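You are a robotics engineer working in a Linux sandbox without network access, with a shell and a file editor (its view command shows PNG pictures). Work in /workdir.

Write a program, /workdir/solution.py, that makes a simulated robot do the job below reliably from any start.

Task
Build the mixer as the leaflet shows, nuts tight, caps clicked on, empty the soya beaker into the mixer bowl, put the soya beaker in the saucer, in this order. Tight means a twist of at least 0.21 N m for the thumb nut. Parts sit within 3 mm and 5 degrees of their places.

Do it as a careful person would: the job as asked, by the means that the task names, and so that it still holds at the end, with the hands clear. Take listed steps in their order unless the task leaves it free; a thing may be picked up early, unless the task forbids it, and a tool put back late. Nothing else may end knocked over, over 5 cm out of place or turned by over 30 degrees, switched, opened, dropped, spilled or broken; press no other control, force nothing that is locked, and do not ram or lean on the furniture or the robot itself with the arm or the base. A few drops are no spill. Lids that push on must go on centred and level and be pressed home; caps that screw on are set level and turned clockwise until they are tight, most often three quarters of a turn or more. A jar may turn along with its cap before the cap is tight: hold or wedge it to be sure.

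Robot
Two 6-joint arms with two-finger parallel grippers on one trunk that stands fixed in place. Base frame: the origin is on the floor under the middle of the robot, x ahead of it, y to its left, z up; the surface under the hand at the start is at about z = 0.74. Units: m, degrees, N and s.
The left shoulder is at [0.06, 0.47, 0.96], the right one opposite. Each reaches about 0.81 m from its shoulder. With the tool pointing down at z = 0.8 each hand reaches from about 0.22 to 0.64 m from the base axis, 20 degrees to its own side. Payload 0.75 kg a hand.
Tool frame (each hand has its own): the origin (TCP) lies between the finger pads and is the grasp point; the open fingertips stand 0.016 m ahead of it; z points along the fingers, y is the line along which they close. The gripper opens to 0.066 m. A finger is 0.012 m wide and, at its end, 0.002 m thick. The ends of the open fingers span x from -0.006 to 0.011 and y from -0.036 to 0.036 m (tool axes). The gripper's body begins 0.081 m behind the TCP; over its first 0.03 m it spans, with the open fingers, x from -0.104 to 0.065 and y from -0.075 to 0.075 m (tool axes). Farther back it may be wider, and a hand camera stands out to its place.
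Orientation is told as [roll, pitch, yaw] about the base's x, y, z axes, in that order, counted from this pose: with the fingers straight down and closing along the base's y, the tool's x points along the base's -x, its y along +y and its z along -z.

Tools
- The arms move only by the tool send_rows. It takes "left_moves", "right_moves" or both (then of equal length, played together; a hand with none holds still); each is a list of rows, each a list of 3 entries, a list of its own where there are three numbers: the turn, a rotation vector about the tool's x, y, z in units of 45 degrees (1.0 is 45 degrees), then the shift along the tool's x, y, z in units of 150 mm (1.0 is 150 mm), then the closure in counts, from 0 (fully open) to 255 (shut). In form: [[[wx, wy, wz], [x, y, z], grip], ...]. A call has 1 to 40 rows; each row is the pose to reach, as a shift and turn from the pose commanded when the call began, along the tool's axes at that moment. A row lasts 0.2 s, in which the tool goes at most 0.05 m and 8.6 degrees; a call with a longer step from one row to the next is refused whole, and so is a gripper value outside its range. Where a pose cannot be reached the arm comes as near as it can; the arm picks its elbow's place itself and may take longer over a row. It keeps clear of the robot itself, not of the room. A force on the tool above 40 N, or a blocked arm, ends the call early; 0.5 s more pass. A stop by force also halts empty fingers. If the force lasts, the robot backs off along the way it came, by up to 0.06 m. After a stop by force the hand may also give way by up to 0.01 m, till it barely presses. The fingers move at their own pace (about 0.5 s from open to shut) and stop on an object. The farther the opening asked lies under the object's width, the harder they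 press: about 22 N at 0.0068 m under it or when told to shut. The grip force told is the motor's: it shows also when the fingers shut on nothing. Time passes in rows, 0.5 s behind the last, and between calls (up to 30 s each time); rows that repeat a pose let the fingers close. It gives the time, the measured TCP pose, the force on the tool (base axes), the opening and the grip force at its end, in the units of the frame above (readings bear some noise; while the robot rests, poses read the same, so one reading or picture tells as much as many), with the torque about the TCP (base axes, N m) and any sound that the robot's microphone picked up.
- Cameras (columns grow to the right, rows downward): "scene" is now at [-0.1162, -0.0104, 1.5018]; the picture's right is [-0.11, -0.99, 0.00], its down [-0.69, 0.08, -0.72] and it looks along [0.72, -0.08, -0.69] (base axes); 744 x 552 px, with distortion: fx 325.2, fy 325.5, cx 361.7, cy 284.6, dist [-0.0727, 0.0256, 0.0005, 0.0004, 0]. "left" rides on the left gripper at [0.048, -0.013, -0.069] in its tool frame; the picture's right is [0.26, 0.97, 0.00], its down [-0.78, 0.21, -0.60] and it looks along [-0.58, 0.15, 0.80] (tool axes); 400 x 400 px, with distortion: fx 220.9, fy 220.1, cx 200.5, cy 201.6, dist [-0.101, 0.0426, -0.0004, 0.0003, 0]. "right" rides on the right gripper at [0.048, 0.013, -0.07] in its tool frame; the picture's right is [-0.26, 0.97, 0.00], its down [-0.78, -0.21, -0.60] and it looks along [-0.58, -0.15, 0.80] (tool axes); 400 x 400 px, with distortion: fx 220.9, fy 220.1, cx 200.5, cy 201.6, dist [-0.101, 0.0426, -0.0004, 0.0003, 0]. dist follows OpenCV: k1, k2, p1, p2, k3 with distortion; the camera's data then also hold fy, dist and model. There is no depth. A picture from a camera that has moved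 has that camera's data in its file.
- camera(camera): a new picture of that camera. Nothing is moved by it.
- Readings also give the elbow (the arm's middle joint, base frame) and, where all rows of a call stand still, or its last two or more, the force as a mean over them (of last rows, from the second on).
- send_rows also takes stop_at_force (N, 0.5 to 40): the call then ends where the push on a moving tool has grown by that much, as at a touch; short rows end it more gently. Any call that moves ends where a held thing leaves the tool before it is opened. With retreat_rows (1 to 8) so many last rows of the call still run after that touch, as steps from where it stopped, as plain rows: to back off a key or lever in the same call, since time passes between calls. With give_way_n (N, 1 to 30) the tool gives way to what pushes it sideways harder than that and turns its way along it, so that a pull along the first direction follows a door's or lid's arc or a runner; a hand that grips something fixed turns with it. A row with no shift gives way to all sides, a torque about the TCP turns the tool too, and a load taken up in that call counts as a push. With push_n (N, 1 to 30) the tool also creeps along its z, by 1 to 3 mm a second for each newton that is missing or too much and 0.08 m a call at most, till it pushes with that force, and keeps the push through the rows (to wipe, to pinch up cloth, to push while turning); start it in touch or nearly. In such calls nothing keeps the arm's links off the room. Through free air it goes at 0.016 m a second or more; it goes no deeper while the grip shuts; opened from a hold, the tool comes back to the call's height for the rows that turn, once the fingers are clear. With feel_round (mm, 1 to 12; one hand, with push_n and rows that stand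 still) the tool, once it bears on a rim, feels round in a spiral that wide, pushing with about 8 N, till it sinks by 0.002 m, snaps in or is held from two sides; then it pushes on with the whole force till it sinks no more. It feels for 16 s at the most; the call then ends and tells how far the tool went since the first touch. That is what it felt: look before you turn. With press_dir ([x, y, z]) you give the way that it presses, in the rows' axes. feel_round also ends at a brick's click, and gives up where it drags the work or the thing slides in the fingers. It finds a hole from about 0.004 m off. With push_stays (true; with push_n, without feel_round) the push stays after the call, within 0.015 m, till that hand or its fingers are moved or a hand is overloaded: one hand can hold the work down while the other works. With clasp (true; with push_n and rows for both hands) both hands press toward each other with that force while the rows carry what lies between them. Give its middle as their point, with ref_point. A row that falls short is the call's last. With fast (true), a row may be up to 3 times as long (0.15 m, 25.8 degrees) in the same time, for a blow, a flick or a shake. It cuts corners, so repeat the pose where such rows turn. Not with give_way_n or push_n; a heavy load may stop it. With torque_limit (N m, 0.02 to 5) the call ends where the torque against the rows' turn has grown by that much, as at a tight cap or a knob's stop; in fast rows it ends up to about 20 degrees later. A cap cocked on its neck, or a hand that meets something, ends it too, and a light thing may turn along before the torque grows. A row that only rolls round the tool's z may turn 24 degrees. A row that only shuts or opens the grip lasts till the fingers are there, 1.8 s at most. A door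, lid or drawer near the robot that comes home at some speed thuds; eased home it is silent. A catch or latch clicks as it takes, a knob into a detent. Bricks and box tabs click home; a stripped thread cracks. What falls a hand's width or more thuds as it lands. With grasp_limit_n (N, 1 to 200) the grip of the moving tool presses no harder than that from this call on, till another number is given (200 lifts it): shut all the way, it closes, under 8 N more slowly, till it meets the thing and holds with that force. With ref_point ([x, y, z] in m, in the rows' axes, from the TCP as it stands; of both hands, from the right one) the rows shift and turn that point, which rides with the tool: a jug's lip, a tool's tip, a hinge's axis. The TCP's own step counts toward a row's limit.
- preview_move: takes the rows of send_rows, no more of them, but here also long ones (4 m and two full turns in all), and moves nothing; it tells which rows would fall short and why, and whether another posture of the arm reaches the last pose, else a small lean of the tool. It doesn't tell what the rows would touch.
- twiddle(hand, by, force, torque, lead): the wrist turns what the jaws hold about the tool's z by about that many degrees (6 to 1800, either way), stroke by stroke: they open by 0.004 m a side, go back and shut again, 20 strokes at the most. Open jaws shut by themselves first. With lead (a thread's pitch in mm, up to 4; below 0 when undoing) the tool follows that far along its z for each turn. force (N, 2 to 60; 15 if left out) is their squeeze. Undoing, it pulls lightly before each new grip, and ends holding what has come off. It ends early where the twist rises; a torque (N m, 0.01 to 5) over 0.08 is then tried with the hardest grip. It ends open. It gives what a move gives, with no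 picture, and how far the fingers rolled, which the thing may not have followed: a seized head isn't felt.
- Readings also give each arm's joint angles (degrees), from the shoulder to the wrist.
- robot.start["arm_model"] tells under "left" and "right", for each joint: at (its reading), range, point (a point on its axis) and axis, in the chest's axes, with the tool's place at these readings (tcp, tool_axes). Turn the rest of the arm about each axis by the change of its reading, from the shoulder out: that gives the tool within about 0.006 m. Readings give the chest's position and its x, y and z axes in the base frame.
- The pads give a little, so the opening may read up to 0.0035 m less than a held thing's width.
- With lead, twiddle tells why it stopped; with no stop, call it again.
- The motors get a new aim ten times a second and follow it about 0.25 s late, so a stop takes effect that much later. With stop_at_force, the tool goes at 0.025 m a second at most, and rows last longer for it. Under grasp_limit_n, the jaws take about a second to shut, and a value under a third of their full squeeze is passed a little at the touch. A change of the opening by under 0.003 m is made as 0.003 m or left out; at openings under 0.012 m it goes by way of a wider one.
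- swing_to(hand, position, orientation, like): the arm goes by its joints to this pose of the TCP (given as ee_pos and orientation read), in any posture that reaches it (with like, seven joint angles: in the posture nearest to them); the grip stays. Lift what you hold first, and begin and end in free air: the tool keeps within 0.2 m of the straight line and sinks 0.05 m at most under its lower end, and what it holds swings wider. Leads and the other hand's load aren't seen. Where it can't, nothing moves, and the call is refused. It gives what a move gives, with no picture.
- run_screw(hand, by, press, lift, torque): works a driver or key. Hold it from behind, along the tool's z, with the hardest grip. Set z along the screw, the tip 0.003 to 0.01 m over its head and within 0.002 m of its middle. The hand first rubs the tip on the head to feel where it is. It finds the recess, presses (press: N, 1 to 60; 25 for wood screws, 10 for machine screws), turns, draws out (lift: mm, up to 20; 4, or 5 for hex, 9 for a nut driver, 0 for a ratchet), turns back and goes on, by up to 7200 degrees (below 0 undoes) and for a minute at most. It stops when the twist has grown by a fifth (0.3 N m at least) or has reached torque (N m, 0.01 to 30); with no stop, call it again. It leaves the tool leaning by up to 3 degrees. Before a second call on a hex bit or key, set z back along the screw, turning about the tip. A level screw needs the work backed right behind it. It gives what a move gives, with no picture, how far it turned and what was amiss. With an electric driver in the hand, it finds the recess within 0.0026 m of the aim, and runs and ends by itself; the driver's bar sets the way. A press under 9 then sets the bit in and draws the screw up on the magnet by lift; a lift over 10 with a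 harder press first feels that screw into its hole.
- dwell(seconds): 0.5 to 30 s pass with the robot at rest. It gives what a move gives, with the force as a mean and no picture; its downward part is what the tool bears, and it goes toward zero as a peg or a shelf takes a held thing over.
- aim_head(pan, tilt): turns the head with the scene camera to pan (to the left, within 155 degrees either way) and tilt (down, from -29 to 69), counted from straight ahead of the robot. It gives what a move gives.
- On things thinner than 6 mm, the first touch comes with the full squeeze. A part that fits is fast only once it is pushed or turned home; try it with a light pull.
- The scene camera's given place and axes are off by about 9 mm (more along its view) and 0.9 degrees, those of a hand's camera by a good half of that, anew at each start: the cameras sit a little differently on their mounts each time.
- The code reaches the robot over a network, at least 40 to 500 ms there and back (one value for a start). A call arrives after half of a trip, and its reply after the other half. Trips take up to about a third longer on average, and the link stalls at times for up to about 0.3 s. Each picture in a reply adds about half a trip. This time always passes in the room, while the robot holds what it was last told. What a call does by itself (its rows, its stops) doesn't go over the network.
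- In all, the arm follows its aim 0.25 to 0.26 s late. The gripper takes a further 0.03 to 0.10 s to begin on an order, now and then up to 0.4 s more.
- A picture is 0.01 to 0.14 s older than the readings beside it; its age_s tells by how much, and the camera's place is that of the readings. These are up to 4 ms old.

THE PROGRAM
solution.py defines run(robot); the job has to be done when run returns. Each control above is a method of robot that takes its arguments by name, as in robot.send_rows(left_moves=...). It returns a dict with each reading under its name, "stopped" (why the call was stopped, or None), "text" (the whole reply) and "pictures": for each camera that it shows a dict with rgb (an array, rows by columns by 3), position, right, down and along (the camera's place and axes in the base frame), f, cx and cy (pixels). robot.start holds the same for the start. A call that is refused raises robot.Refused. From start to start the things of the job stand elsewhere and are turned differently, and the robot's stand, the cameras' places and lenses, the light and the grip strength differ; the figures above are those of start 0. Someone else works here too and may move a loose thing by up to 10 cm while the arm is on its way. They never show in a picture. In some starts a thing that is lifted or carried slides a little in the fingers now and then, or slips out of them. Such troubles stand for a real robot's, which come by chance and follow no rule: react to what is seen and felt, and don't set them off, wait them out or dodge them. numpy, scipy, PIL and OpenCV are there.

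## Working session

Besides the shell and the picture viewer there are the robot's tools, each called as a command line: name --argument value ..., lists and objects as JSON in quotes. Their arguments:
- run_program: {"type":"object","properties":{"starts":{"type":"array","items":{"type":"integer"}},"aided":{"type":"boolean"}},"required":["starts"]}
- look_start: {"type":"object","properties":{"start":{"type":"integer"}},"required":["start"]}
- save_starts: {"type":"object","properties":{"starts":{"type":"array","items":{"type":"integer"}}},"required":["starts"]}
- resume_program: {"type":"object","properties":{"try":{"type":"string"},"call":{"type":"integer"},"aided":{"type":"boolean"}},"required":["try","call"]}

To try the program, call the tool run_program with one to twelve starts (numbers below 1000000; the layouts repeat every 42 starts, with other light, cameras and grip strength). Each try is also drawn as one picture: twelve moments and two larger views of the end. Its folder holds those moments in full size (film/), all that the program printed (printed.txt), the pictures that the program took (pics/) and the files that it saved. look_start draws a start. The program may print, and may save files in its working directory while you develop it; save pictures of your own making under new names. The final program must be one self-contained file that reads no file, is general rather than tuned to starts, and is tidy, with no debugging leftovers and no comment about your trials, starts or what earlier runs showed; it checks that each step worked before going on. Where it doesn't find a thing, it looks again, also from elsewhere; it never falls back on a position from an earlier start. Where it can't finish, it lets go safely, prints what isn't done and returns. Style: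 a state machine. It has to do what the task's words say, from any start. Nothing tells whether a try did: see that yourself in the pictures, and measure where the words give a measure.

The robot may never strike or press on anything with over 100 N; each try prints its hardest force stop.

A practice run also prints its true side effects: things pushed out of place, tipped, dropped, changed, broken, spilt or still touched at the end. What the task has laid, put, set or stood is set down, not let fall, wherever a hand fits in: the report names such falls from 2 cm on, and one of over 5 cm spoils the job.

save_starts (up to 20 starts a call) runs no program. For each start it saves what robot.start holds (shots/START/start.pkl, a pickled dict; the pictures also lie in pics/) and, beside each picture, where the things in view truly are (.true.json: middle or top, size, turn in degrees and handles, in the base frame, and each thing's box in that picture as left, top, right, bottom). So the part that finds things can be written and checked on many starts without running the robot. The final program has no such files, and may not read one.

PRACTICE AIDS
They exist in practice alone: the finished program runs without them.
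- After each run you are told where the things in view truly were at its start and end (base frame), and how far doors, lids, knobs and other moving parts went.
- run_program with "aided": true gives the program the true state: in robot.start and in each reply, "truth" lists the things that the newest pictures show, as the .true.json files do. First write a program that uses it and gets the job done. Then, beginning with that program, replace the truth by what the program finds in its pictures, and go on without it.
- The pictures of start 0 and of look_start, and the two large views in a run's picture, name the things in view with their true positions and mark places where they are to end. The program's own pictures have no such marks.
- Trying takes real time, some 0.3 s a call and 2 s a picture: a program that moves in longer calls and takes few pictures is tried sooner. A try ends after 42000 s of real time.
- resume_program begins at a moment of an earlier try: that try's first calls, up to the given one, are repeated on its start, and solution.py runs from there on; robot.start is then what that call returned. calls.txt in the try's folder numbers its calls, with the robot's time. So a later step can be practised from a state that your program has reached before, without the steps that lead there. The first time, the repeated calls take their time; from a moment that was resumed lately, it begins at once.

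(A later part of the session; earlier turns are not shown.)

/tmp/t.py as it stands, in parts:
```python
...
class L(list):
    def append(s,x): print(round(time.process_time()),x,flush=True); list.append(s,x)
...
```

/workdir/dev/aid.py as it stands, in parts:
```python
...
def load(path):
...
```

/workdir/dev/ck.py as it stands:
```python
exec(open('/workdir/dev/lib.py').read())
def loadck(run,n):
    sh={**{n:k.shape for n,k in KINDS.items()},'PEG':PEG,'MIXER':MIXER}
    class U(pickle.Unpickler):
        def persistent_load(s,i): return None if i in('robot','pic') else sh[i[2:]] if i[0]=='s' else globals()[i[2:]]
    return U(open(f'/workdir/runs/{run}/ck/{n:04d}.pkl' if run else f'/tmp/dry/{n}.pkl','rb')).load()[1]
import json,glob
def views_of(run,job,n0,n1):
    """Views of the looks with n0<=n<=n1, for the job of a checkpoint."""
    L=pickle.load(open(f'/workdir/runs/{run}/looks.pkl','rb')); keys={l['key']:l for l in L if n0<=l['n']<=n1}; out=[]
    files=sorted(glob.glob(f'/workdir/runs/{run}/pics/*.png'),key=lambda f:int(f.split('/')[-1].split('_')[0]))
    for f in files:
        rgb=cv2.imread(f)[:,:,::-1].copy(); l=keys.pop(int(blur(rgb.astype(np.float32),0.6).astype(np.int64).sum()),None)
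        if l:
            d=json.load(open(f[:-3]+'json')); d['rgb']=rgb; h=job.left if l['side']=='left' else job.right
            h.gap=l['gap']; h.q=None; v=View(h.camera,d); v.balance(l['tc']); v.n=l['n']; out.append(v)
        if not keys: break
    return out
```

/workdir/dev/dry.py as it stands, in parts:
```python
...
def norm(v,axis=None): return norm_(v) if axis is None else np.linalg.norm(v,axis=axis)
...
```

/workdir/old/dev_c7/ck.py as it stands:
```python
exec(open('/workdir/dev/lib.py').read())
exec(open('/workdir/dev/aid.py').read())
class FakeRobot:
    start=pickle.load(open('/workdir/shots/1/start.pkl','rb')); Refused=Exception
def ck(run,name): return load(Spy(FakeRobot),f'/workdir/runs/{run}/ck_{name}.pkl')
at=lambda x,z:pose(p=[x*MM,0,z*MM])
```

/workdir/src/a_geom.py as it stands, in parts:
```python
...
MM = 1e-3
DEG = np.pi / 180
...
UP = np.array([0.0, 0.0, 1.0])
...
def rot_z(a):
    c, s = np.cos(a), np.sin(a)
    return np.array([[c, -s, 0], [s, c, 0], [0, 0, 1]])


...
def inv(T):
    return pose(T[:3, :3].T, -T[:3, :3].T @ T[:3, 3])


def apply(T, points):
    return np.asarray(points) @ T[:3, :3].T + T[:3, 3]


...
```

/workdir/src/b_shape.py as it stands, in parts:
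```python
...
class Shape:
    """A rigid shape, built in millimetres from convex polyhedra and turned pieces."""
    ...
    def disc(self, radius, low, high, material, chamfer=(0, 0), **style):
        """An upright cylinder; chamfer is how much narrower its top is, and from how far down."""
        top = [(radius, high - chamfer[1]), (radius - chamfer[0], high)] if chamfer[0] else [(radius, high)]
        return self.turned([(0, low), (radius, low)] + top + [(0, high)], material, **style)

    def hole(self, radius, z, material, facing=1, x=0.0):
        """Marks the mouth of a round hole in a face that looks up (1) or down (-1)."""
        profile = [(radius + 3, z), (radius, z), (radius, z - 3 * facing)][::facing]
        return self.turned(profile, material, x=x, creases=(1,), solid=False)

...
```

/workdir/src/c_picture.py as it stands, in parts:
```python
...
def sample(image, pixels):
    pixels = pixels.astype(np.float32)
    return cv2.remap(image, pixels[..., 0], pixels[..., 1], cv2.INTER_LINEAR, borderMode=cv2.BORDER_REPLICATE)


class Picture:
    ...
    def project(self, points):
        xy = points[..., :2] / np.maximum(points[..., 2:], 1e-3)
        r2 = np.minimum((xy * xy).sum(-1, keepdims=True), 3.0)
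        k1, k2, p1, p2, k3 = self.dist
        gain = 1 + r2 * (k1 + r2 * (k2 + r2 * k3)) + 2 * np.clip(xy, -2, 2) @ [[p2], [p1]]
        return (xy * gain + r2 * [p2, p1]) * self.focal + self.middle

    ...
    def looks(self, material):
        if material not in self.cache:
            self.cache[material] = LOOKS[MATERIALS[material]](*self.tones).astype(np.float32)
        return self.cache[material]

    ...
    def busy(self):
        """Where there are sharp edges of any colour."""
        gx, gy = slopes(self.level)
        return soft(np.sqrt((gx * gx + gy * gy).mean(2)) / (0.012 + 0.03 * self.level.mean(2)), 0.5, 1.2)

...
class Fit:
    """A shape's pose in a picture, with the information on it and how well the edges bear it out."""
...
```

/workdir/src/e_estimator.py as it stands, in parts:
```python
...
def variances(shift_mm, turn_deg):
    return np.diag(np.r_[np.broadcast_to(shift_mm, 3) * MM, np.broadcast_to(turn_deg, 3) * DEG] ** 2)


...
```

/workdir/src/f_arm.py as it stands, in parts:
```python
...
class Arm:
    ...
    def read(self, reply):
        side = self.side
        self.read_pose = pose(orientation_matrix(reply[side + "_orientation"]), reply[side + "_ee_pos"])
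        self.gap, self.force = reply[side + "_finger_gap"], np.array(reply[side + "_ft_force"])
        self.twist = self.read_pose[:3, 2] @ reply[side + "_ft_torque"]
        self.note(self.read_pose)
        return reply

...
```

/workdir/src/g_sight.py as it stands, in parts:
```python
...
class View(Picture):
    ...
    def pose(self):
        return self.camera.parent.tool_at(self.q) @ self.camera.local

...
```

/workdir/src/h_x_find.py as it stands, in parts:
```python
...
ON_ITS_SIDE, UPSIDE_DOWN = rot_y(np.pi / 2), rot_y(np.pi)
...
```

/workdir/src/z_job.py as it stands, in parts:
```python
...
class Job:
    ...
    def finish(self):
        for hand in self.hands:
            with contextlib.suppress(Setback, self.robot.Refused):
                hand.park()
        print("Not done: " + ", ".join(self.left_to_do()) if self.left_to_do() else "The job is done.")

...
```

View /workdir/v/a.png

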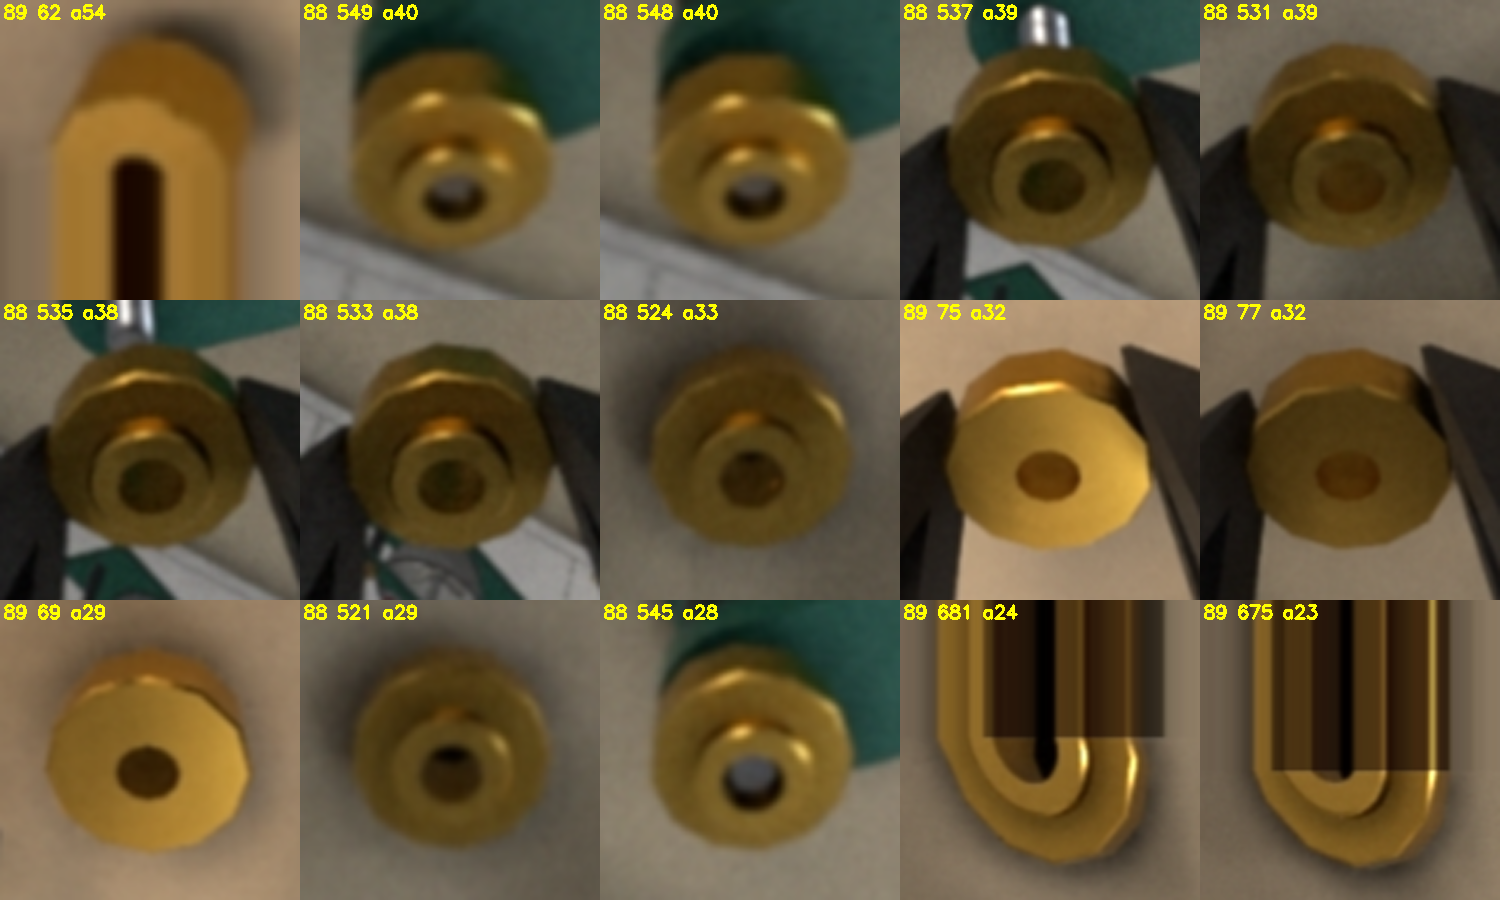

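```bash
cd /workdir && sed -n 60,237p src/c_picture.py; sed -n 1,176p src/b_shape.py | grep -n "def \|class \|\"\"\""
```

```text
        gain = 1 + r2 * (k1 + r2 * (k2 + r2 * k3)) + 2 * np.clip(xy, -2, 2) @ [[p2], [p1]]
        return (xy * gain + r2 * [p2, p1]) * self.focal + self.middle

    def rays(self, pixels):
        K = np.array([[self.focal[0], 0, self.middle[0]], [0, self.focal[1], self.middle[1]], [0, 0, 1]])
        xy = cv2.undistortPoints(np.asarray(pixels, float).reshape(-1, 1, 2), K, self.dist)[:, 0]
        return np.column_stack([xy, np.ones(len(xy))])

    def shows(self, pixels, border=3):
        u, v = pixels[..., 0], pixels[..., 1]
        inside = (u > border) & (u < self.width - border) & (v > border) & (v < self.height - border)
        return inside & (self.covered[np.where(inside, v, 0).astype(int), np.where(inside, u, 0).astype(int)] == 0)

    def looks(self, material):
        if material not in self.cache:
            self.cache[material] = LOOKS[MATERIALS[material]](*self.tones).astype(np.float32)
        return self.cache[material]

    def busy(self):
        """Where there are sharp edges of any colour."""
        gx, gy = slopes(self.level)
        return soft(np.sqrt((gx * gx + gy * gy).mean(2)) / (0.012 + 0.03 * self.level.mean(2)), 0.5, 1.2)

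    def edge_field(self, material, scale):
        """Per pixel: the material's step (two channels) and the edges' doubled direction (two)."""
        if "grain" not in self.cache:
            gx, gy = slopes(self.level)
            xx, xy, yy = ((a * b).mean(2) for a, b in ((gx, gx), (gx, gy), (gy, gy)))
            total = xx + yy + (0.012 + 0.03 * self.level.mean(2)) ** 2
            self.cache["grain"] = np.dstack([xx - yy, 2 * xy]) * ((self.covered == 0) / total)[..., None]
        if (material, scale) not in self.cache:
            step = np.dstack(list(slopes(self.looks(material)))) * (self.covered == 0)[..., None]
            field = np.dstack([-step * 2.5 * np.hypot(scale, 1.0), self.cache["grain"] * np.hypot(scale / 1.6, 1.0)])
            self.cache[material, scale] = blur(field.astype(np.float32), scale)
        return self.cache[material, scale]


class Contour:
    """The visible edges of a shape at pose T in the camera's frame, as they fall in a picture."""

    def __init__(self, picture, shape, T, blockers=(), most=220):
        eye = inv(T)[:3, 3]
        rows = shape.outline(eye)
        points = apply(T, rows[:, :3])
        pixels = picture.project(points)
        run = picture.project(points + rows[:, 3:6] @ T[:3, :3].T * 1e-4) - pixels
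        length = np.linalg.norm(run, axis=1) * rows[:, 9] / 1e-4
        length *= (points[:, 2] > 0.02) & picture.shows(pixels)
        spacing = max(1.3, length.sum() / (1.6 * most))
        pick = np.flatnonzero(np.diff(np.r_[0.5, 0.5 + np.cumsum(length) / spacing].astype(int)))
        if len(pick):
            beside = rows[pick, :3] + rows[pick, 6:9] * 0.6 * MM
            hidden = shape.hides(eye, beside + unit(eye - beside) * MM, 0.0)
            for other, at, margin in blockers:
                back = inv(at)
                lifted = points[pick] - unit(points[pick]) * (3 * margin + MM)
                hidden |= other.hides(back[:3, 3], apply(back, lifted), margin)
            pick = pick[~hidden]
        rows, self.points, self.pixels = rows[pick], points[pick], pixels[pick]
        self.count = len(pick)
        self.weight = np.maximum(length[pick], spacing)
        self.material, self.crease, self.edge = rows[:, 10].astype(int), rows[:, 11] > 0, rows[:, 12]
        pull = np.stack([picture.project(self.points + d * 1e-5) - self.pixels for d in np.eye(3)], 2) / 1e-5
        self.normal = unit(run[pick][:, ::-1] * [1, -1])
        outward = np.einsum("nij,nj->ni", pull, rows[:, 6:9] @ T[:3, :3].T)
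        self.normal *= np.sign((self.normal * outward).sum(1, keepdims=True))
        self.motion = np.concatenate([pull, cross((self.points - T[:3, 3])[:, None], pull)], 2)
        self.jacobian = np.einsum("ni,nij->nj", self.normal, self.motion)


class Fit:
    """A shape's pose in a picture, with the information on it and how well the edges bear it out."""
    REACH = np.arange(-7, 7.1, 0.5)
    SCALES = (1.0, 2.0, 4.0, 8.0)
    FEWEST = 10

    def __init__(self, picture, shape, prior, spread, blockers=(), seed=0):
        self.picture, self.shape, self.blockers = picture, shape, blockers
        self.prior, self.stiffness = prior, np.linalg.inv(spread + 1e-12 * np.eye(6))
        self.pose, self.support, self.likeness, self.length, self.surprise = prior, 0.0, 0.0, 0.0, 0.0
        self.rng = np.random.default_rng(seed)
        start = self.search(spread)
        if start is not None:
            self.refine(start)

    def contour(self, T, most=220):
        contour = Contour(self.picture, self.shape, T, self.blockers, most)
        return contour if contour.count >= self.FEWEST else None

    def search(self, spread):
        """A random search that narrows from the prior's spread down to about a pixel."""
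        T, contour = self.prior, self.contour(self.prior, 90)
        if contour is None:
            return None
        moves = np.einsum("nia,nib->ab", contour.motion, contour.motion) / contour.count
        width = np.sqrt(np.trace(moves @ spread))
        size = np.sqrt(contour.pixels.var(0).sum())
        cloud, turn = spread * 1.7, 0
        while width > 1.0:
            scale = max(s for s in self.SCALES if s <= max(1.0, min(width / 2.5, size / 2.5)))
            count = int(np.clip(25 * (width / scale) ** 2, 350, 4000))
            tries = self.rng.standard_normal((count, 6)) @ np.linalg.cholesky(cloud + 1e-14 * np.eye(6)).T
            tries[0] = 0
            off = tries + pose_gap(T, self.prior)
            cost = 0.5 * ((off @ self.stiffness) * off).sum(1)
            T = nudged(T, tries[np.argmax(30 * self.scores(contour, tries, scale) - cost)])
            width, turn = min(width * 0.6, 3 * scale), turn + 1
            cloud = np.linalg.inv(self.stiffness + 3 * moves / width ** 2)
            if turn % 2:
                contour, anchor = self.contour(T, 90), T
                if contour is None:
                    return None
            else:
                contour.pixels = contour.pixels + contour.motion @ pose_gap(T, anchor)
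        return T

    def scores(self, contour, tries, scale):
        pixels = contour.pixels + (tries @ contour.motion.reshape(-1, 6).T).reshape(len(tries), -1, 2)
        nx, ny = contour.normal.T
        share = np.where(contour.crease, 0.0, 0.65)
        taste = np.column_stack([share * nx, share * ny, 0.5 * (nx * nx - ny * ny), nx * ny])
        answer = np.zeros(pixels.shape[:2])
        for material in np.unique(contour.material):
            these = contour.material == material
            field = sample(self.picture.edge_field(material, scale), pixels[:, these])
            answer[:, these] = np.einsum("tnc,nc->tn", field, taste[these])
        answer = np.where(self.picture.shows(pixels, 1), np.clip(answer, -0.2, 1.0), 0.15)
        return answer @ contour.weight / contour.weight.sum()

    def profiles(self, contour):
        """Along each normal: the strength of an edge, and the material's look inside and outside it."""
        pixels = contour.pixels[:, None] + contour.normal[:, None] * self.REACH[:, None]
        colour = sample(self.picture.level, pixels)
        change = np.sqrt(((colour[:, 4:-2] - colour[:, 2:-4]) ** 2).mean(2))
        strength = change / (0.012 + 0.03 * colour[:, 3:-3].mean(2))
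        look = np.zeros(pixels.shape[:2])
        for material in np.unique(contour.material):
            these = contour.material == material
            look[these] = sample(self.picture.looks(material), pixels[these])
        inner, outer = look[:, :-6], look[:, 6:]
        gate = np.where(contour.crease[:, None], 0.5, 0.25 + 0.75 * np.clip(inner - outer, 0, 1))
        shape = change * np.sqrt(gate)
        peak = (shape[:, 1:-1] >= shape[:, :-2]) & (shape[:, 1:-1] > shape[:, 2:])
        bend = np.minimum(shape[:, 2:] + shape[:, :-2] - 2 * shape[:, 1:-1], -1e-9)
        place = self.REACH[4:-4] + np.clip(0.25 * (shape[:, :-2] - shape[:, 2:]) / bend, -0.25, 0.25)
        trust = (soft(strength, 0.5, 2.0) * (0.6 + 0.4 * soft(strength, 2.0, 10.0)))[:, 1:-1] * peak
        return place, trust, gate[:, 1:-1], inner[:, 1:-1]

    def refine(self, T):
        for windows in ((2.0, 1.4, 1.0), (1.0, 0.7, 0.7)):
            contour = self.contour(T)
            if contour is None:
                return
            place, trust, gate, inner = self.profiles(contour)
            J, rows = contour.jacobian, np.arange(contour.count)
            apart = np.linalg.norm(contour.pixels[:, None] - contour.pixels, axis=2)
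            model_error = 0.12 * MM * self.picture.focal[0] / contour.points[:, 2].mean()
            shared = (0.2 ** 2 * (1 + contour.normal @ contour.normal.T) + (0.25 ** 2 + model_error ** 2) *
                      (contour.edge[:, None] == contour.edge) * np.exp(-apart / 25))
            step, off = np.zeros(6), pose_gap(T, self.prior)
            for window in windows:
                miss = place - (J @ step)[:, None]
                vote = trust * gate / (1 + (miss / (1.5 * window)) ** 2) ** 2
                best = vote.argmax(1)
                found, weight = place[rows, best], vote[rows, best]
                solved = np.linalg.solve(shared + np.diag((0.5 * window) ** 2 / (weight + 1e-6)), J)
                self.information, pull = J.T @ solved, solved.T @ found
                step = np.linalg.solve(self.information + self.stiffness, pull - self.stiffness @ off)
            T = nudged(T, step)
        self.pose, self.pull = T, pull - self.information @ step
        miss = np.abs(place - (J @ step)[:, None])
        share = contour.weight / contour.weight.sum()
        self.support = share @ (soft(trust, 0.1, 0.5) * soft(miss, 1.6, 0.8)).max(1)
        self.likeness = share @ inner[rows, miss.argmin(1)]
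        self.length = contour.weight.sum()
        self.surprise = float(np.sqrt((off + step) @ self.stiffness @ (off + step)))
        self.seen, self.found, self.votes = contour, found, weight
7:class Shape:
8:    """A rigid shape, built in millimetres from convex polyhedra and turned pieces."""
10:    def __init__(self, step=1.0):
19:    def _edge(self, points, tangent, n1, n2, material, bevel, crease):
27:    def _solid(self, points, hollow=False):
34:    def hull(self, points, material, bevel=0.0, creases=False):
48:    def box(self, x, y, z, material, **style):
51:    def turned(self, profile, material, x=0.0, bevel=0.0, creases=(), solid=True, hollow=False):
52:        """profile: (radius, z) points from the underside outwards, up and inwards again."""
74:    def disc(self, radius, low, high, material, chamfer=(0, 0), **style):
75:        """An upright cylinder; chamfer is how much narrower its top is, and from how far down."""
79:    def hole(self, radius, z, material, facing=1, x=0.0):
80:        """Marks the mouth of a round hole in a face that looks up (1) or down (-1)."""
84:    def square_hole(self, half, z, material):
92:    def finish(self):
93:        """Drops the edge samples that lie in the joints between solids."""
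110:    def cloud(self):
111:        """Points all over the surface."""
121:    def distance(self, points, most):
122:        """A lower bound of how near the points (in its own frame) come, up to most."""
129:    def outline(self, eye):
130:        """Edge samples that face the eye: point, tangent, outward, spacing, material, crease, id."""
157:    def hides(self, eye, points, margin):
158:        """Which points the shape, grown by margin, hides from the eye (all in its own frame)."""
```

```bash
cd /workdir && cat src/h_x_find.py; sed -n '/def turned/,/def hole/p' src/b_shape.py
```

```text
# ---------------------------------------------------------------------------
# Finding things in a set of views
# ---------------------------------------------------------------------------

PALE = ("white", "steel")
ON_ITS_SIDE, UPSIDE_DOWN = rot_y(np.pi / 2), rot_y(np.pi)


def mosaic(views, height, measure):
    """The mean over the views, on a level plane, of an image that measure makes with a mask of its valid pixels."""
    points = np.dstack([CELLS, np.full(CELLS.shape[:2], height)])
    total, count = 0.0, 0.3
    for view in views:
        pixels, shown = view.pixels_of(points)
        image, valid = (sample(x.astype(np.float32), pixels) for x in measure(view))
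        total, count = total + shown * valid * image, count + shown * valid
    return total / count


def explained(view, world, material):
    """The pixels that known things account for. Other materials may still show on the flat supports."""
    mask, back = np.zeros((view.height, view.width), bool), inv(view.pose)
    for thing in world.things:
        if thing.known:
            T = back @ thing.pose
            drawn, inside = view.silhouettes.get(thing, (None, None))
            if drawn is None or np.abs(drawn - T).max() > 0.003:
                inside = view.silhouette(thing.shape, T, 2.5 * MM)
                view.silhouettes[thing] = T, inside
            if thing.name in world.SUPPORTS and material != thing.kind.material:
                inside = inside & ~cv2.erode(inside.astype(np.uint8), np.ones((9, 9))).astype(bool)
            mask |= inside
    return mask


def measure_table(world, views):
    """Finds the table's front and right edges as long straight lines with a plain surface beside them."""
    lines = mosaic(views, TABLE_Z, lambda view: (view.busy, ~explained(view, world, "white")))
    for axis, places, along in ((0, np.arange(0.15, 0.35, 0.002), np.arange(-0.55, 0.4, 0.01)),
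                                (1, np.arange(-0.76, -0.54, 0.002), np.arange(0.32, 0.7, 0.005))):
        best = 0.0
        for slant in np.arange(-3, 3.1, 0.5) * DEG:
            across = places[:, None] + (along - along.mean()) * slant
            points = np.dstack(np.broadcast_arrays(across, along)[::1 - 2 * axis])
            strength = read_map(lines, points).mean(1)
            drop = strength[:-10] / (np.convolve(strength, np.ones(7) / 7, "valid")[4:] + 0.1)
            if drop.max() > best:
                best, world.table[0, axis] = drop.max(), across[drop.argmax()].max()
    world.wall = world.table[0, 1] - 0.033


def hints(thing, views, most):
    """Places where the views show the thing's colour, or for a pale thing any edges, that nothing accounts for."""
    kind, world = thing.kind, thing.world

    def measure(view):
        image = view.busy if kind.material in PALE else view.looks(MATERIALS.index(kind.material))
        valid = ~explained(view, world, kind.material)
        return image * valid, 0.3 + 0.7 * valid

    size = np.hypot(*np.ptp(kind.shape.corners, axis=0)[:2]) / 2
    height = np.median(kind.shape.cloud[:, 2]) + TABLE_Z
    evidence = mosaic(views, height, measure) * world.on_table(CELLS, 4 * MM)
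    evidence = blur(evidence.astype(np.float32), 0.45 * size / CELL)
    for _ in range(most):
        peak = np.unravel_index(evidence.argmax(), evidence.shape)
        if evidence[peak] < 0.025:
            return
        yield CELLS[peak]
        evidence[np.linalg.norm(CELLS - CELLS[peak], axis=2) < max(0.9 * size, 0.018)] = 0


def best_views(thing, views):
    """The views that show the thing, those that show it largest and most complete first."""
    points = apply(thing.pose, thing.shape.cloud[::5])
    sizes = []
    for view in views:
        shown, back = view.pixels_of(points)[1], inv(view.pose)
        for shape, T, _ in blockers_for(thing, view.pose):
            shown[shown] = ~shape.hides(inv(T)[:3, 3], apply(inv(T) @ back, points[shown]), -2 * MM)
        sizes.append(shown.mean() ** 2 * (shown.mean() > 0.1) / norm(apply(back, thing.middle)))
    return [views[k] for k in np.argsort(sizes)[::-1] if sizes[k] > 0]


def trial_fit(view, thing, T, covariance):
    """Fits the thing near T without telling the filter. Returns the fit, and the pose on its support."""
    thing.reset(thing.estimator, T, covariance)
    seen_at, A = relative(thing, view)
    spread = thing.estimator.spread(A)
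    fit = Fit(view, thing.shape, seen_at, spread, blockers_for(thing, view.pose))
    share = covariance @ A[:, thing.index].T @ np.linalg.inv(spread)
    return fit, nudged(T, share @ pose_gap(fit.pose, seen_at))


def merit(fit, kind):
    """How well a fit bears the thing out: by its edges, and by its colour unless it is pale."""
    return fit.support * (1 if kind.material in PALE else 0.5 + 0.5 * soft(fit.likeness, 0.1, 0.6))


def borne_out(thing, T, views):
    """The mean merit of a pose in the views, where a single view counts for less, and the pose made better."""
    total, weight, reach = 0.0, 2.0, 3 + 0.02 * thing.shape.radius / MM
    for view in views:
        fit, fitted = trial_fit(view, thing, T, variances([reach, reach, 0.2], [0.05, 0.05, 4]))
        total, weight = total + merit(fit, thing.kind) * np.sqrt(fit.length), weight + np.sqrt(fit.length)
        T = fitted if fit.support > 0.6 else T
    return total / weight, T


def turns_to_try(thing):
    """The ways it may rest, each with the doubt in its heading."""
    kind = thing.kind
    headings = (-15, 0, 15) if thing.name == "leaflet" else range(0, round(kind.period / DEG) or 1, 30)
    turns = [(rot_z(yaw * DEG), 14 if kind.period else 0.05) for yaw in headings]
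    return turns + [(rot_z(yaw * DEG) @ ON_ITS_SIDE, 14) for yaw in range(0, 180, 30) if kind.topples]


def at_rest(thing, R, xy):
    return resting_pose(thing.shape, R, xy, thing.world.floor_at(xy))


def find(thing, views, enough=0.55, most=8):
    """Looks for a thing all over the views, and tells the filter where it is. True if it is found."""
    kind, shape, estimator = thing.kind, thing.shape, thing.estimator
    last, reach = thing.pose, 3 + 0.2 * shape.radius / MM
    thing.known, best = False, (0.0, None)
    for xy in hints(thing, views, most):
        thing.reset(estimator, at_rest(thing, np.eye(3), xy), np.zeros((6, 6)))
        showing, tried = best_views(thing, views)[:4], []
        for view, (R, yaw) in itertools.product(showing[:2], turns_to_try(thing)):
            fit, T = trial_fit(view, thing, at_rest(thing, R, xy), variances([reach, reach, 0.2], [0.05, 0.05, yaw]))
            tried.append((merit(fit, kind), at_rest(thing, T[:3, :3], apply(T, shape.centre)[:2])))
        for _, T in sorted(tried, key=first, reverse=True)[:3]:
            best = max(best, borne_out(thing, T, showing), key=first)
        if best[0] > (0.62 if shape.radius > 0.1 else 0.72):
            break
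    thing.merit, thing.examined = best[0], False
    thing.reset(estimator, best[1] if best[0] > enough else last, variances([reach / 2, reach / 2, 0.2], [0.05, 0.05, 5]))
    if best[0] > enough:
        thing.known = thing.name == "leaflet" or any([observe(view, thing) for view in best_views(thing, views)])
    return thing.known


def hole_evidence(view, thing, T):
    """Above zero if the end of a cap that faces the camera is dark or plain in the middle as it should be at T."""
    ring = np.array([rot_z(a * DEG)[:, 0] for a in range(0, 360, 30)])
    toward = unit(apply(inv(T), [0, 0, 0]) - thing.shape.centre)[2]
    end = UP * thing.shape.corners[:, 2].max() * (toward > 0)
    pixels = view.project(apply(T, np.array([end + ring * 1.2 * MM, end + ring * 5.8 * MM])))
    inner, outer = np.median(sample(view.level, pixels).sum(2), axis=1)
    dark = 2 * soft(inner / outer, 0.9, 0.65) - 1
    return soft(abs(toward), 0.25, 0.45) * view.shows(pixels).all() * dark * -np.sign(toward)


def make_out(thing, views):
    """Decides from close views which way up a thing is and whether it leans. False if it isn't there."""
    kind, shape, start, middle = thing.kind, thing.shape, thing.pose, thing.middle
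    leans = [np.eye(3)] + [rot_exp(rot_z(a * DEG)[:, 0] * 25 * DEG) for a in range(0, 360, 60)]
    tried = []
    for lean, flip in itertools.product(leans, (np.eye(3), UPSIDE_DOWN)):
        R, score = lean @ start[:3, :3] @ flip, 0.0
        T = pose(R, middle - R @ shape.centre)
        for view, doubt in zip(views * 2, (12, 6, 3, 3)):
            fit, T = trial_fit(view, thing, T, variances([doubt / 4, doubt / 4, 1.5], doubt))
            if doubt == 3:
                score += (merit(fit, kind) + 0.3 * ("cap" in thing.name) * hole_evidence(view, thing, fit.pose)) / 2
        tried.append((score - 0.04 * soft(leaning(T), 5 * DEG, 12 * DEG), T))
    score, T = max(tried, key=first)
    if thing.name in ("nut", "sleeve") and T[2, 2] < 0:
        T = T @ pose(UPSIDE_DOWN, 2 * shape.centre)
    doubt = variances([2, 2, 1.5], 3)
    if leaning(T) < 7 * DEG:
        level = T[:3, 2] * ([0, 0, 1] if abs(T[2, 2]) > 0.5 else [1, 1, 0])
        T = at_rest(thing, rot_between(T[:3, 2], level) @ T[:3, :3], apply(T, shape.centre)[:2])
        doubt = variances([2, 2, 0.2], [0.05, 0.05, 4])
    thing.reset(thing.estimator, T, doubt)
    thing.merit = score
    thing.known = thing.examined = score > 0.55 and any([observe(view, thing) for view in views])
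    return thing.known


def leaning(T):
    """How far a round thing is from standing on an end or lying on its side."""
    return abs(wrap(angle_between(T[:3, 2], UP), np.pi / 2))
    def turned(self, profile, material, x=0.0, bevel=0.0, creases=(), solid=True, hollow=False):
        """profile: (radius, z) points from the underside outwards, up and inwards again."""
        profile = np.array(profile, float)
        centre = np.array([x, 0.0, 0.0])
        sides = unit(np.diff(profile, axis=0)[:, ::-1] * [1, -1])
        for k in range(1, len(profile) - 1):
            r, z = profile[k]
            count = max(24, int(2 * np.pi * r / self.step))
            a = np.arange(count) * 2 * np.pi / count
            out = np.column_stack([np.cos(a), np.sin(a), 0 * a])
            n1, n2 = (out * s[0] + UP * s[1] for s in sides[k - 1:k + 1])
            self._edge(centre + out * r + UP * z, cross(UP, out), n1, n2, material, bevel, k in creases)
            if not solid:
                self.markings.append(len(self.pieces) - 1)
        for (low, high), side in zip(zip(profile, profile[1:]), sides):
            if side[0] > 0.3:
                self.cones.append((centre * MM, low * MM, high * MM, side, MATERIALS.index(material)))
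        if solid:
            a = np.arange(16) * np.pi / 8
            self._solid(np.vstack([centre + np.column_stack([r * np.cos(a), r * np.sin(a), z + 0 * a])
                                   for r, z in profile if r > 0]), hollow)
        return self

    def disc(self, radius, low, high, material, chamfer=(0, 0), **style):
        """An upright cylinder; chamfer is how much narrower its top is, and from how far down."""
        top = [(radius, high - chamfer[1]), (radius - chamfer[0], high)] if chamfer[0] else [(radius, high)]
        return self.turned([(0, low), (radius, low)] + top + [(0, high)], material, **style)

    def hole(self, radius, z, material, facing=1, x=0.0):
```

```bash
cd /workdir && cat > t49.py <<'E'
exec(open('/workdir/dev/ck.py').read())
V=[]
for run,n0,n1 in [('054_start88',491,545),('054_start88',635,700),('054_start89',60,80),('054_start85',500,548),('054_start85',655,690),('054_start94',480,900)]:
    cks=sorted(int(f[:-4]) for f in os.listdir(f'runs/{run}/ck')); job=loadck(run,max(c for c in cks if c<=n0))
    L={l['n']:l for l in pickle.load(open(f'runs/{run}/looks.pkl','rb'))}
    for v in views_of(run,job,n0,n1):
        l=L[v.n]
        if 'nut' not in l['wanted'] or ('nut',True) not in l['seen']: continue
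        e=min([e for e in l['est'] if e[0]=='nut'],key=lambda e:norm(e[1][:3,3]-l['cam'][:3,3]))
        t=min([t for t in l['truth'] if t['name']=='thumb nut' and 'centre' in t],key=lambda t:norm(t['centre']-e[1][:3,3]),default=None)
        if t is None: continue
        T=e[1]@pose(UPSIDE_DOWN,[0,0,.014]) if t['tilt']>90 else e[1]
        v.camera=None; v.cache={}; V.append((run[-2:],v.n,v,l['cam'],T,e[2],t))
pickle.dump([(a,b,{k:x for k,x in v.__dict__.items()},*r) for a,b,v,*r in V],open('/tmp/nutv.pkl','wb')); print(len(V))
E
python t49.py; cat > t50.py <<'E'
exec(open('/workdir/dev/ck.py').read())
V=[]
for a,b,d,*r in pickle.load(open('/tmp/nutv.pkl','rb')):
    v=Picture.__new__(Picture); v.__dict__.update(d); V.append((a,b,v,*r))
def model(r,low,top,bevel,rc):
    s=Shape(0.7).disc(r,low,top,'brass',bevel=bevel)
    if low>0: s.disc(rc,0,low+.5,'brass',bevel=.7)
    return s.hole(4.1,top,'brass').hole(4.1,0,'brass',-1).finish()
def ev(s,show=False):
    out=collections.defaultdict(list)
    for run,n,v,cam,T,held,t in V:
        k='held' if held else 'table' if T[2,3]<.78 else 'post'
        if k=='post' and n%3: continue
        k+='F'*(t['tilt']>90)
        P=inv(cam)@T
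        for _ in range(2):
            f=Fit(v,s,P,variances(3,2)); P=f.pose
        if f.length<40: continue
        B=cam@P; z=apply(B,[0,0,.007])[2]-t['centre'][2]
        out[k].append((f.support,np.sqrt((f.votes*f.found**2).sum()/f.votes.sum()),z*1e3))
    return ' | '.join('%s %.2f %.2f z%.1f±%.1f'%(k,*np.mean(x,0),np.std(x,0)[2]) for k,x in sorted(out.items()))
import collections
for p in [(13.7,0,14,1.5,7.5)]+[(r,low,14,b,7.5) for r,low,b in [(13.7,4,1.5),(13.7,3,1.5),(13.7,5,1.5),(13.4,4,1.5),(13.4,4,.7),(13.7,4,.7),(13.2,4,.7)]]:
    print(p,ev(model(*p)),flush=True)
E
python t50.py
```

```text
102
(13.7, 0, 14, 1.5, 7.5) held 0.94 0.39 z-1.7±0.6 | heldF 0.87 0.36 z-4.8±0.6 | post 0.90 0.45 z-1.4±1.8 | table 0.91 0.38 z-1.5±1.2 | tableF 0.85 0.53 z-4.9±0.1
(13.7, 4, 14, 1.5, 7.5) held 0.97 0.33 z0.9±0.6 | heldF 0.85 0.32 z1.4±0.2 | post 0.92 0.38 z0.6±0.7 | table 0.90 0.34 z-0.1±0.9 | tableF 0.78 0.34 z0.1±1.0
(13.7, 3, 14, 1.5, 7.5) held 0.97 0.31 z0.2±0.5 | heldF 0.85 0.37 z0.5±0.3 | post 0.94 0.36 z0.2±1.1 | table 0.91 0.33 z-0.4±1.0 | tableF 0.77 0.35 z-0.7±0.9
(13.7, 5, 14, 1.5, 7.5) held 0.95 0.37 z1.6±0.7 | heldF 0.77 0.35 z0.9±1.2 | post 0.86 0.43 z1.0±0.4 | table 0.89 0.35 z0.3±0.9 | tableF 0.77 0.35 z0.9±0.9
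(13.4, 4, 14, 1.5, 7.5) held 0.97 0.31 z2.3±0.6 | heldF 0.85 0.30 z2.6±0.2 | post 0.92 0.38 z2.1±0.6 | table 0.91 0.35 z1.7±0.9 | tableF 0.79 0.33 z2.1±0.6
(13.4, 4, 14, 0.7, 7.5) held 0.97 0.31 z1.5±0.6 | heldF 0.85 0.31 z1.7±0.2 | post 0.95 0.35 z1.5±0.7 | table 0.91 0.33 z1.2±0.9 | tableF 0.78 0.32 z1.5±0.8
(13.7, 4, 14, 0.7, 7.5) held 0.97 0.34 z0.1±0.6 | heldF 0.85 0.34 z0.6±0.2 | post 0.94 0.35 z-0.0±0.7 | table 0.90 0.33 z-0.6±1.0 | tableF 0.78 0.34 z-0.5±0.9
(13.2, 4, 14, 0.7, 7.5) held 0.97 0.30 z2.4±0.5 | heldF 0.85 0.30 z2.6±0.2 | post 0.95 0.35 z2.5±0.7 | table 0.91 0.35 z2.4±0.8 | tableF 0.79 0.33 z2.7±0.6
```

```bash
cd /workdir && ls runs/054_start88; cat > t51.py <<'E'
exec(open('/workdir/t50.py').read().split('import collections')[0])
import collections
def model2(r,low,bevel,rc,cr):
    s=Shape(0.7).disc(r,low,14,'brass',bevel=bevel).disc(rc,0,low+.5,'brass',bevel=.5,creases=cr)
    return s.hole(4.1,14,'brass').hole(4.1,0,'brass',-1).finish()
for p in [(13.7,3.5,1.0,7.5,(1,)),(13.7,3.5,1.0,7.0,(1,)),(13.7,3.5,1.0,8,(1,)),(13.7,4,0.8,7.5,(1,2))]:
    print(p,ev(model2(*p)),flush=True)
s=model2(13.7,3.5,1.0,7.5,(1,))
ring=np.array([rot_z(a*DEG)[:,0] for a in range(0,360,20)])
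out=collections.defaultdict(list)
for run,n,v,cam,T,held,t in V:
    if held or T[2,3]>.78: continue
    P=inv(cam)@T; P=Fit(v,s,P,variances(3,2)).pose
    up=t['tilt']<90
    px=v.project(apply(P,np.vstack([ring*r*MM+UP*(.014 if up else 0.002) for r in (7,8,9)])))
    lv=sample(v.level,px[None]).sum(2)[0]
    out[up].append('%.2f/%.2f'%(sample(v.busy.astype(np.float32),px[None]).mean(),lv.std()/lv.mean()))
print(out)
E
python t51.py
```

```text
calls.txt
ck
dev.log
film
film.png
look
looks.pkl
pics
printed.txt
solution.py
(13.7, 3.5, 1.0, 7.5, (1,)) held 0.97 0.32 z0.1±0.5 | heldF 0.84 0.37 z0.5±0.3 | post 0.94 0.35 z-0.1±0.8 | table 0.91 0.33 z-0.6±1.0 | tableF 0.76 0.37 z-0.7±1.0
(13.7, 3.5, 1.0, 7.0, (1,)) held 0.97 0.33 z0.1±0.5 | heldF 0.79 0.44 z0.5±0.3 | post 0.94 0.34 z-0.0±0.8 | table 0.90 0.33 z-0.6±1.0 | tableF 0.71 0.47 z-0.9±1.1
(13.7, 3.5, 1.0, 8, (1,)) held 0.97 0.32 z0.1±0.5 | heldF 0.82 0.40 z0.4±0.3 | post 0.95 0.34 z-0.1±0.8 | table 0.90 0.33 z-0.6±1.0 | tableF 0.79 0.37 z-0.8±0.9
(13.7, 4, 0.8, 7.5, (1, 2)) held 0.97 0.34 z0.3±0.6 | heldF 0.84 0.34 z0.7±0.3 | post 0.94 0.36 z0.1±0.7 | table 0.91 0.33 z-0.6±0.9 | tableF 0.75 0.36 z-0.4±0.9
defaultdict(<class 'list'>, {True: ['0.08/0.13', '0.03/0.09', '0.04/0.07', '0.03/0.08', '0.00/0.11', '0.00/0.13', '0.00/0.09', '0.01/0.17', '0.00/0.05', '0.00/0.10', '0.18/0.07', '0.16/0.09'], False: ['0.58/0.18', '0.45/0.17']})
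```

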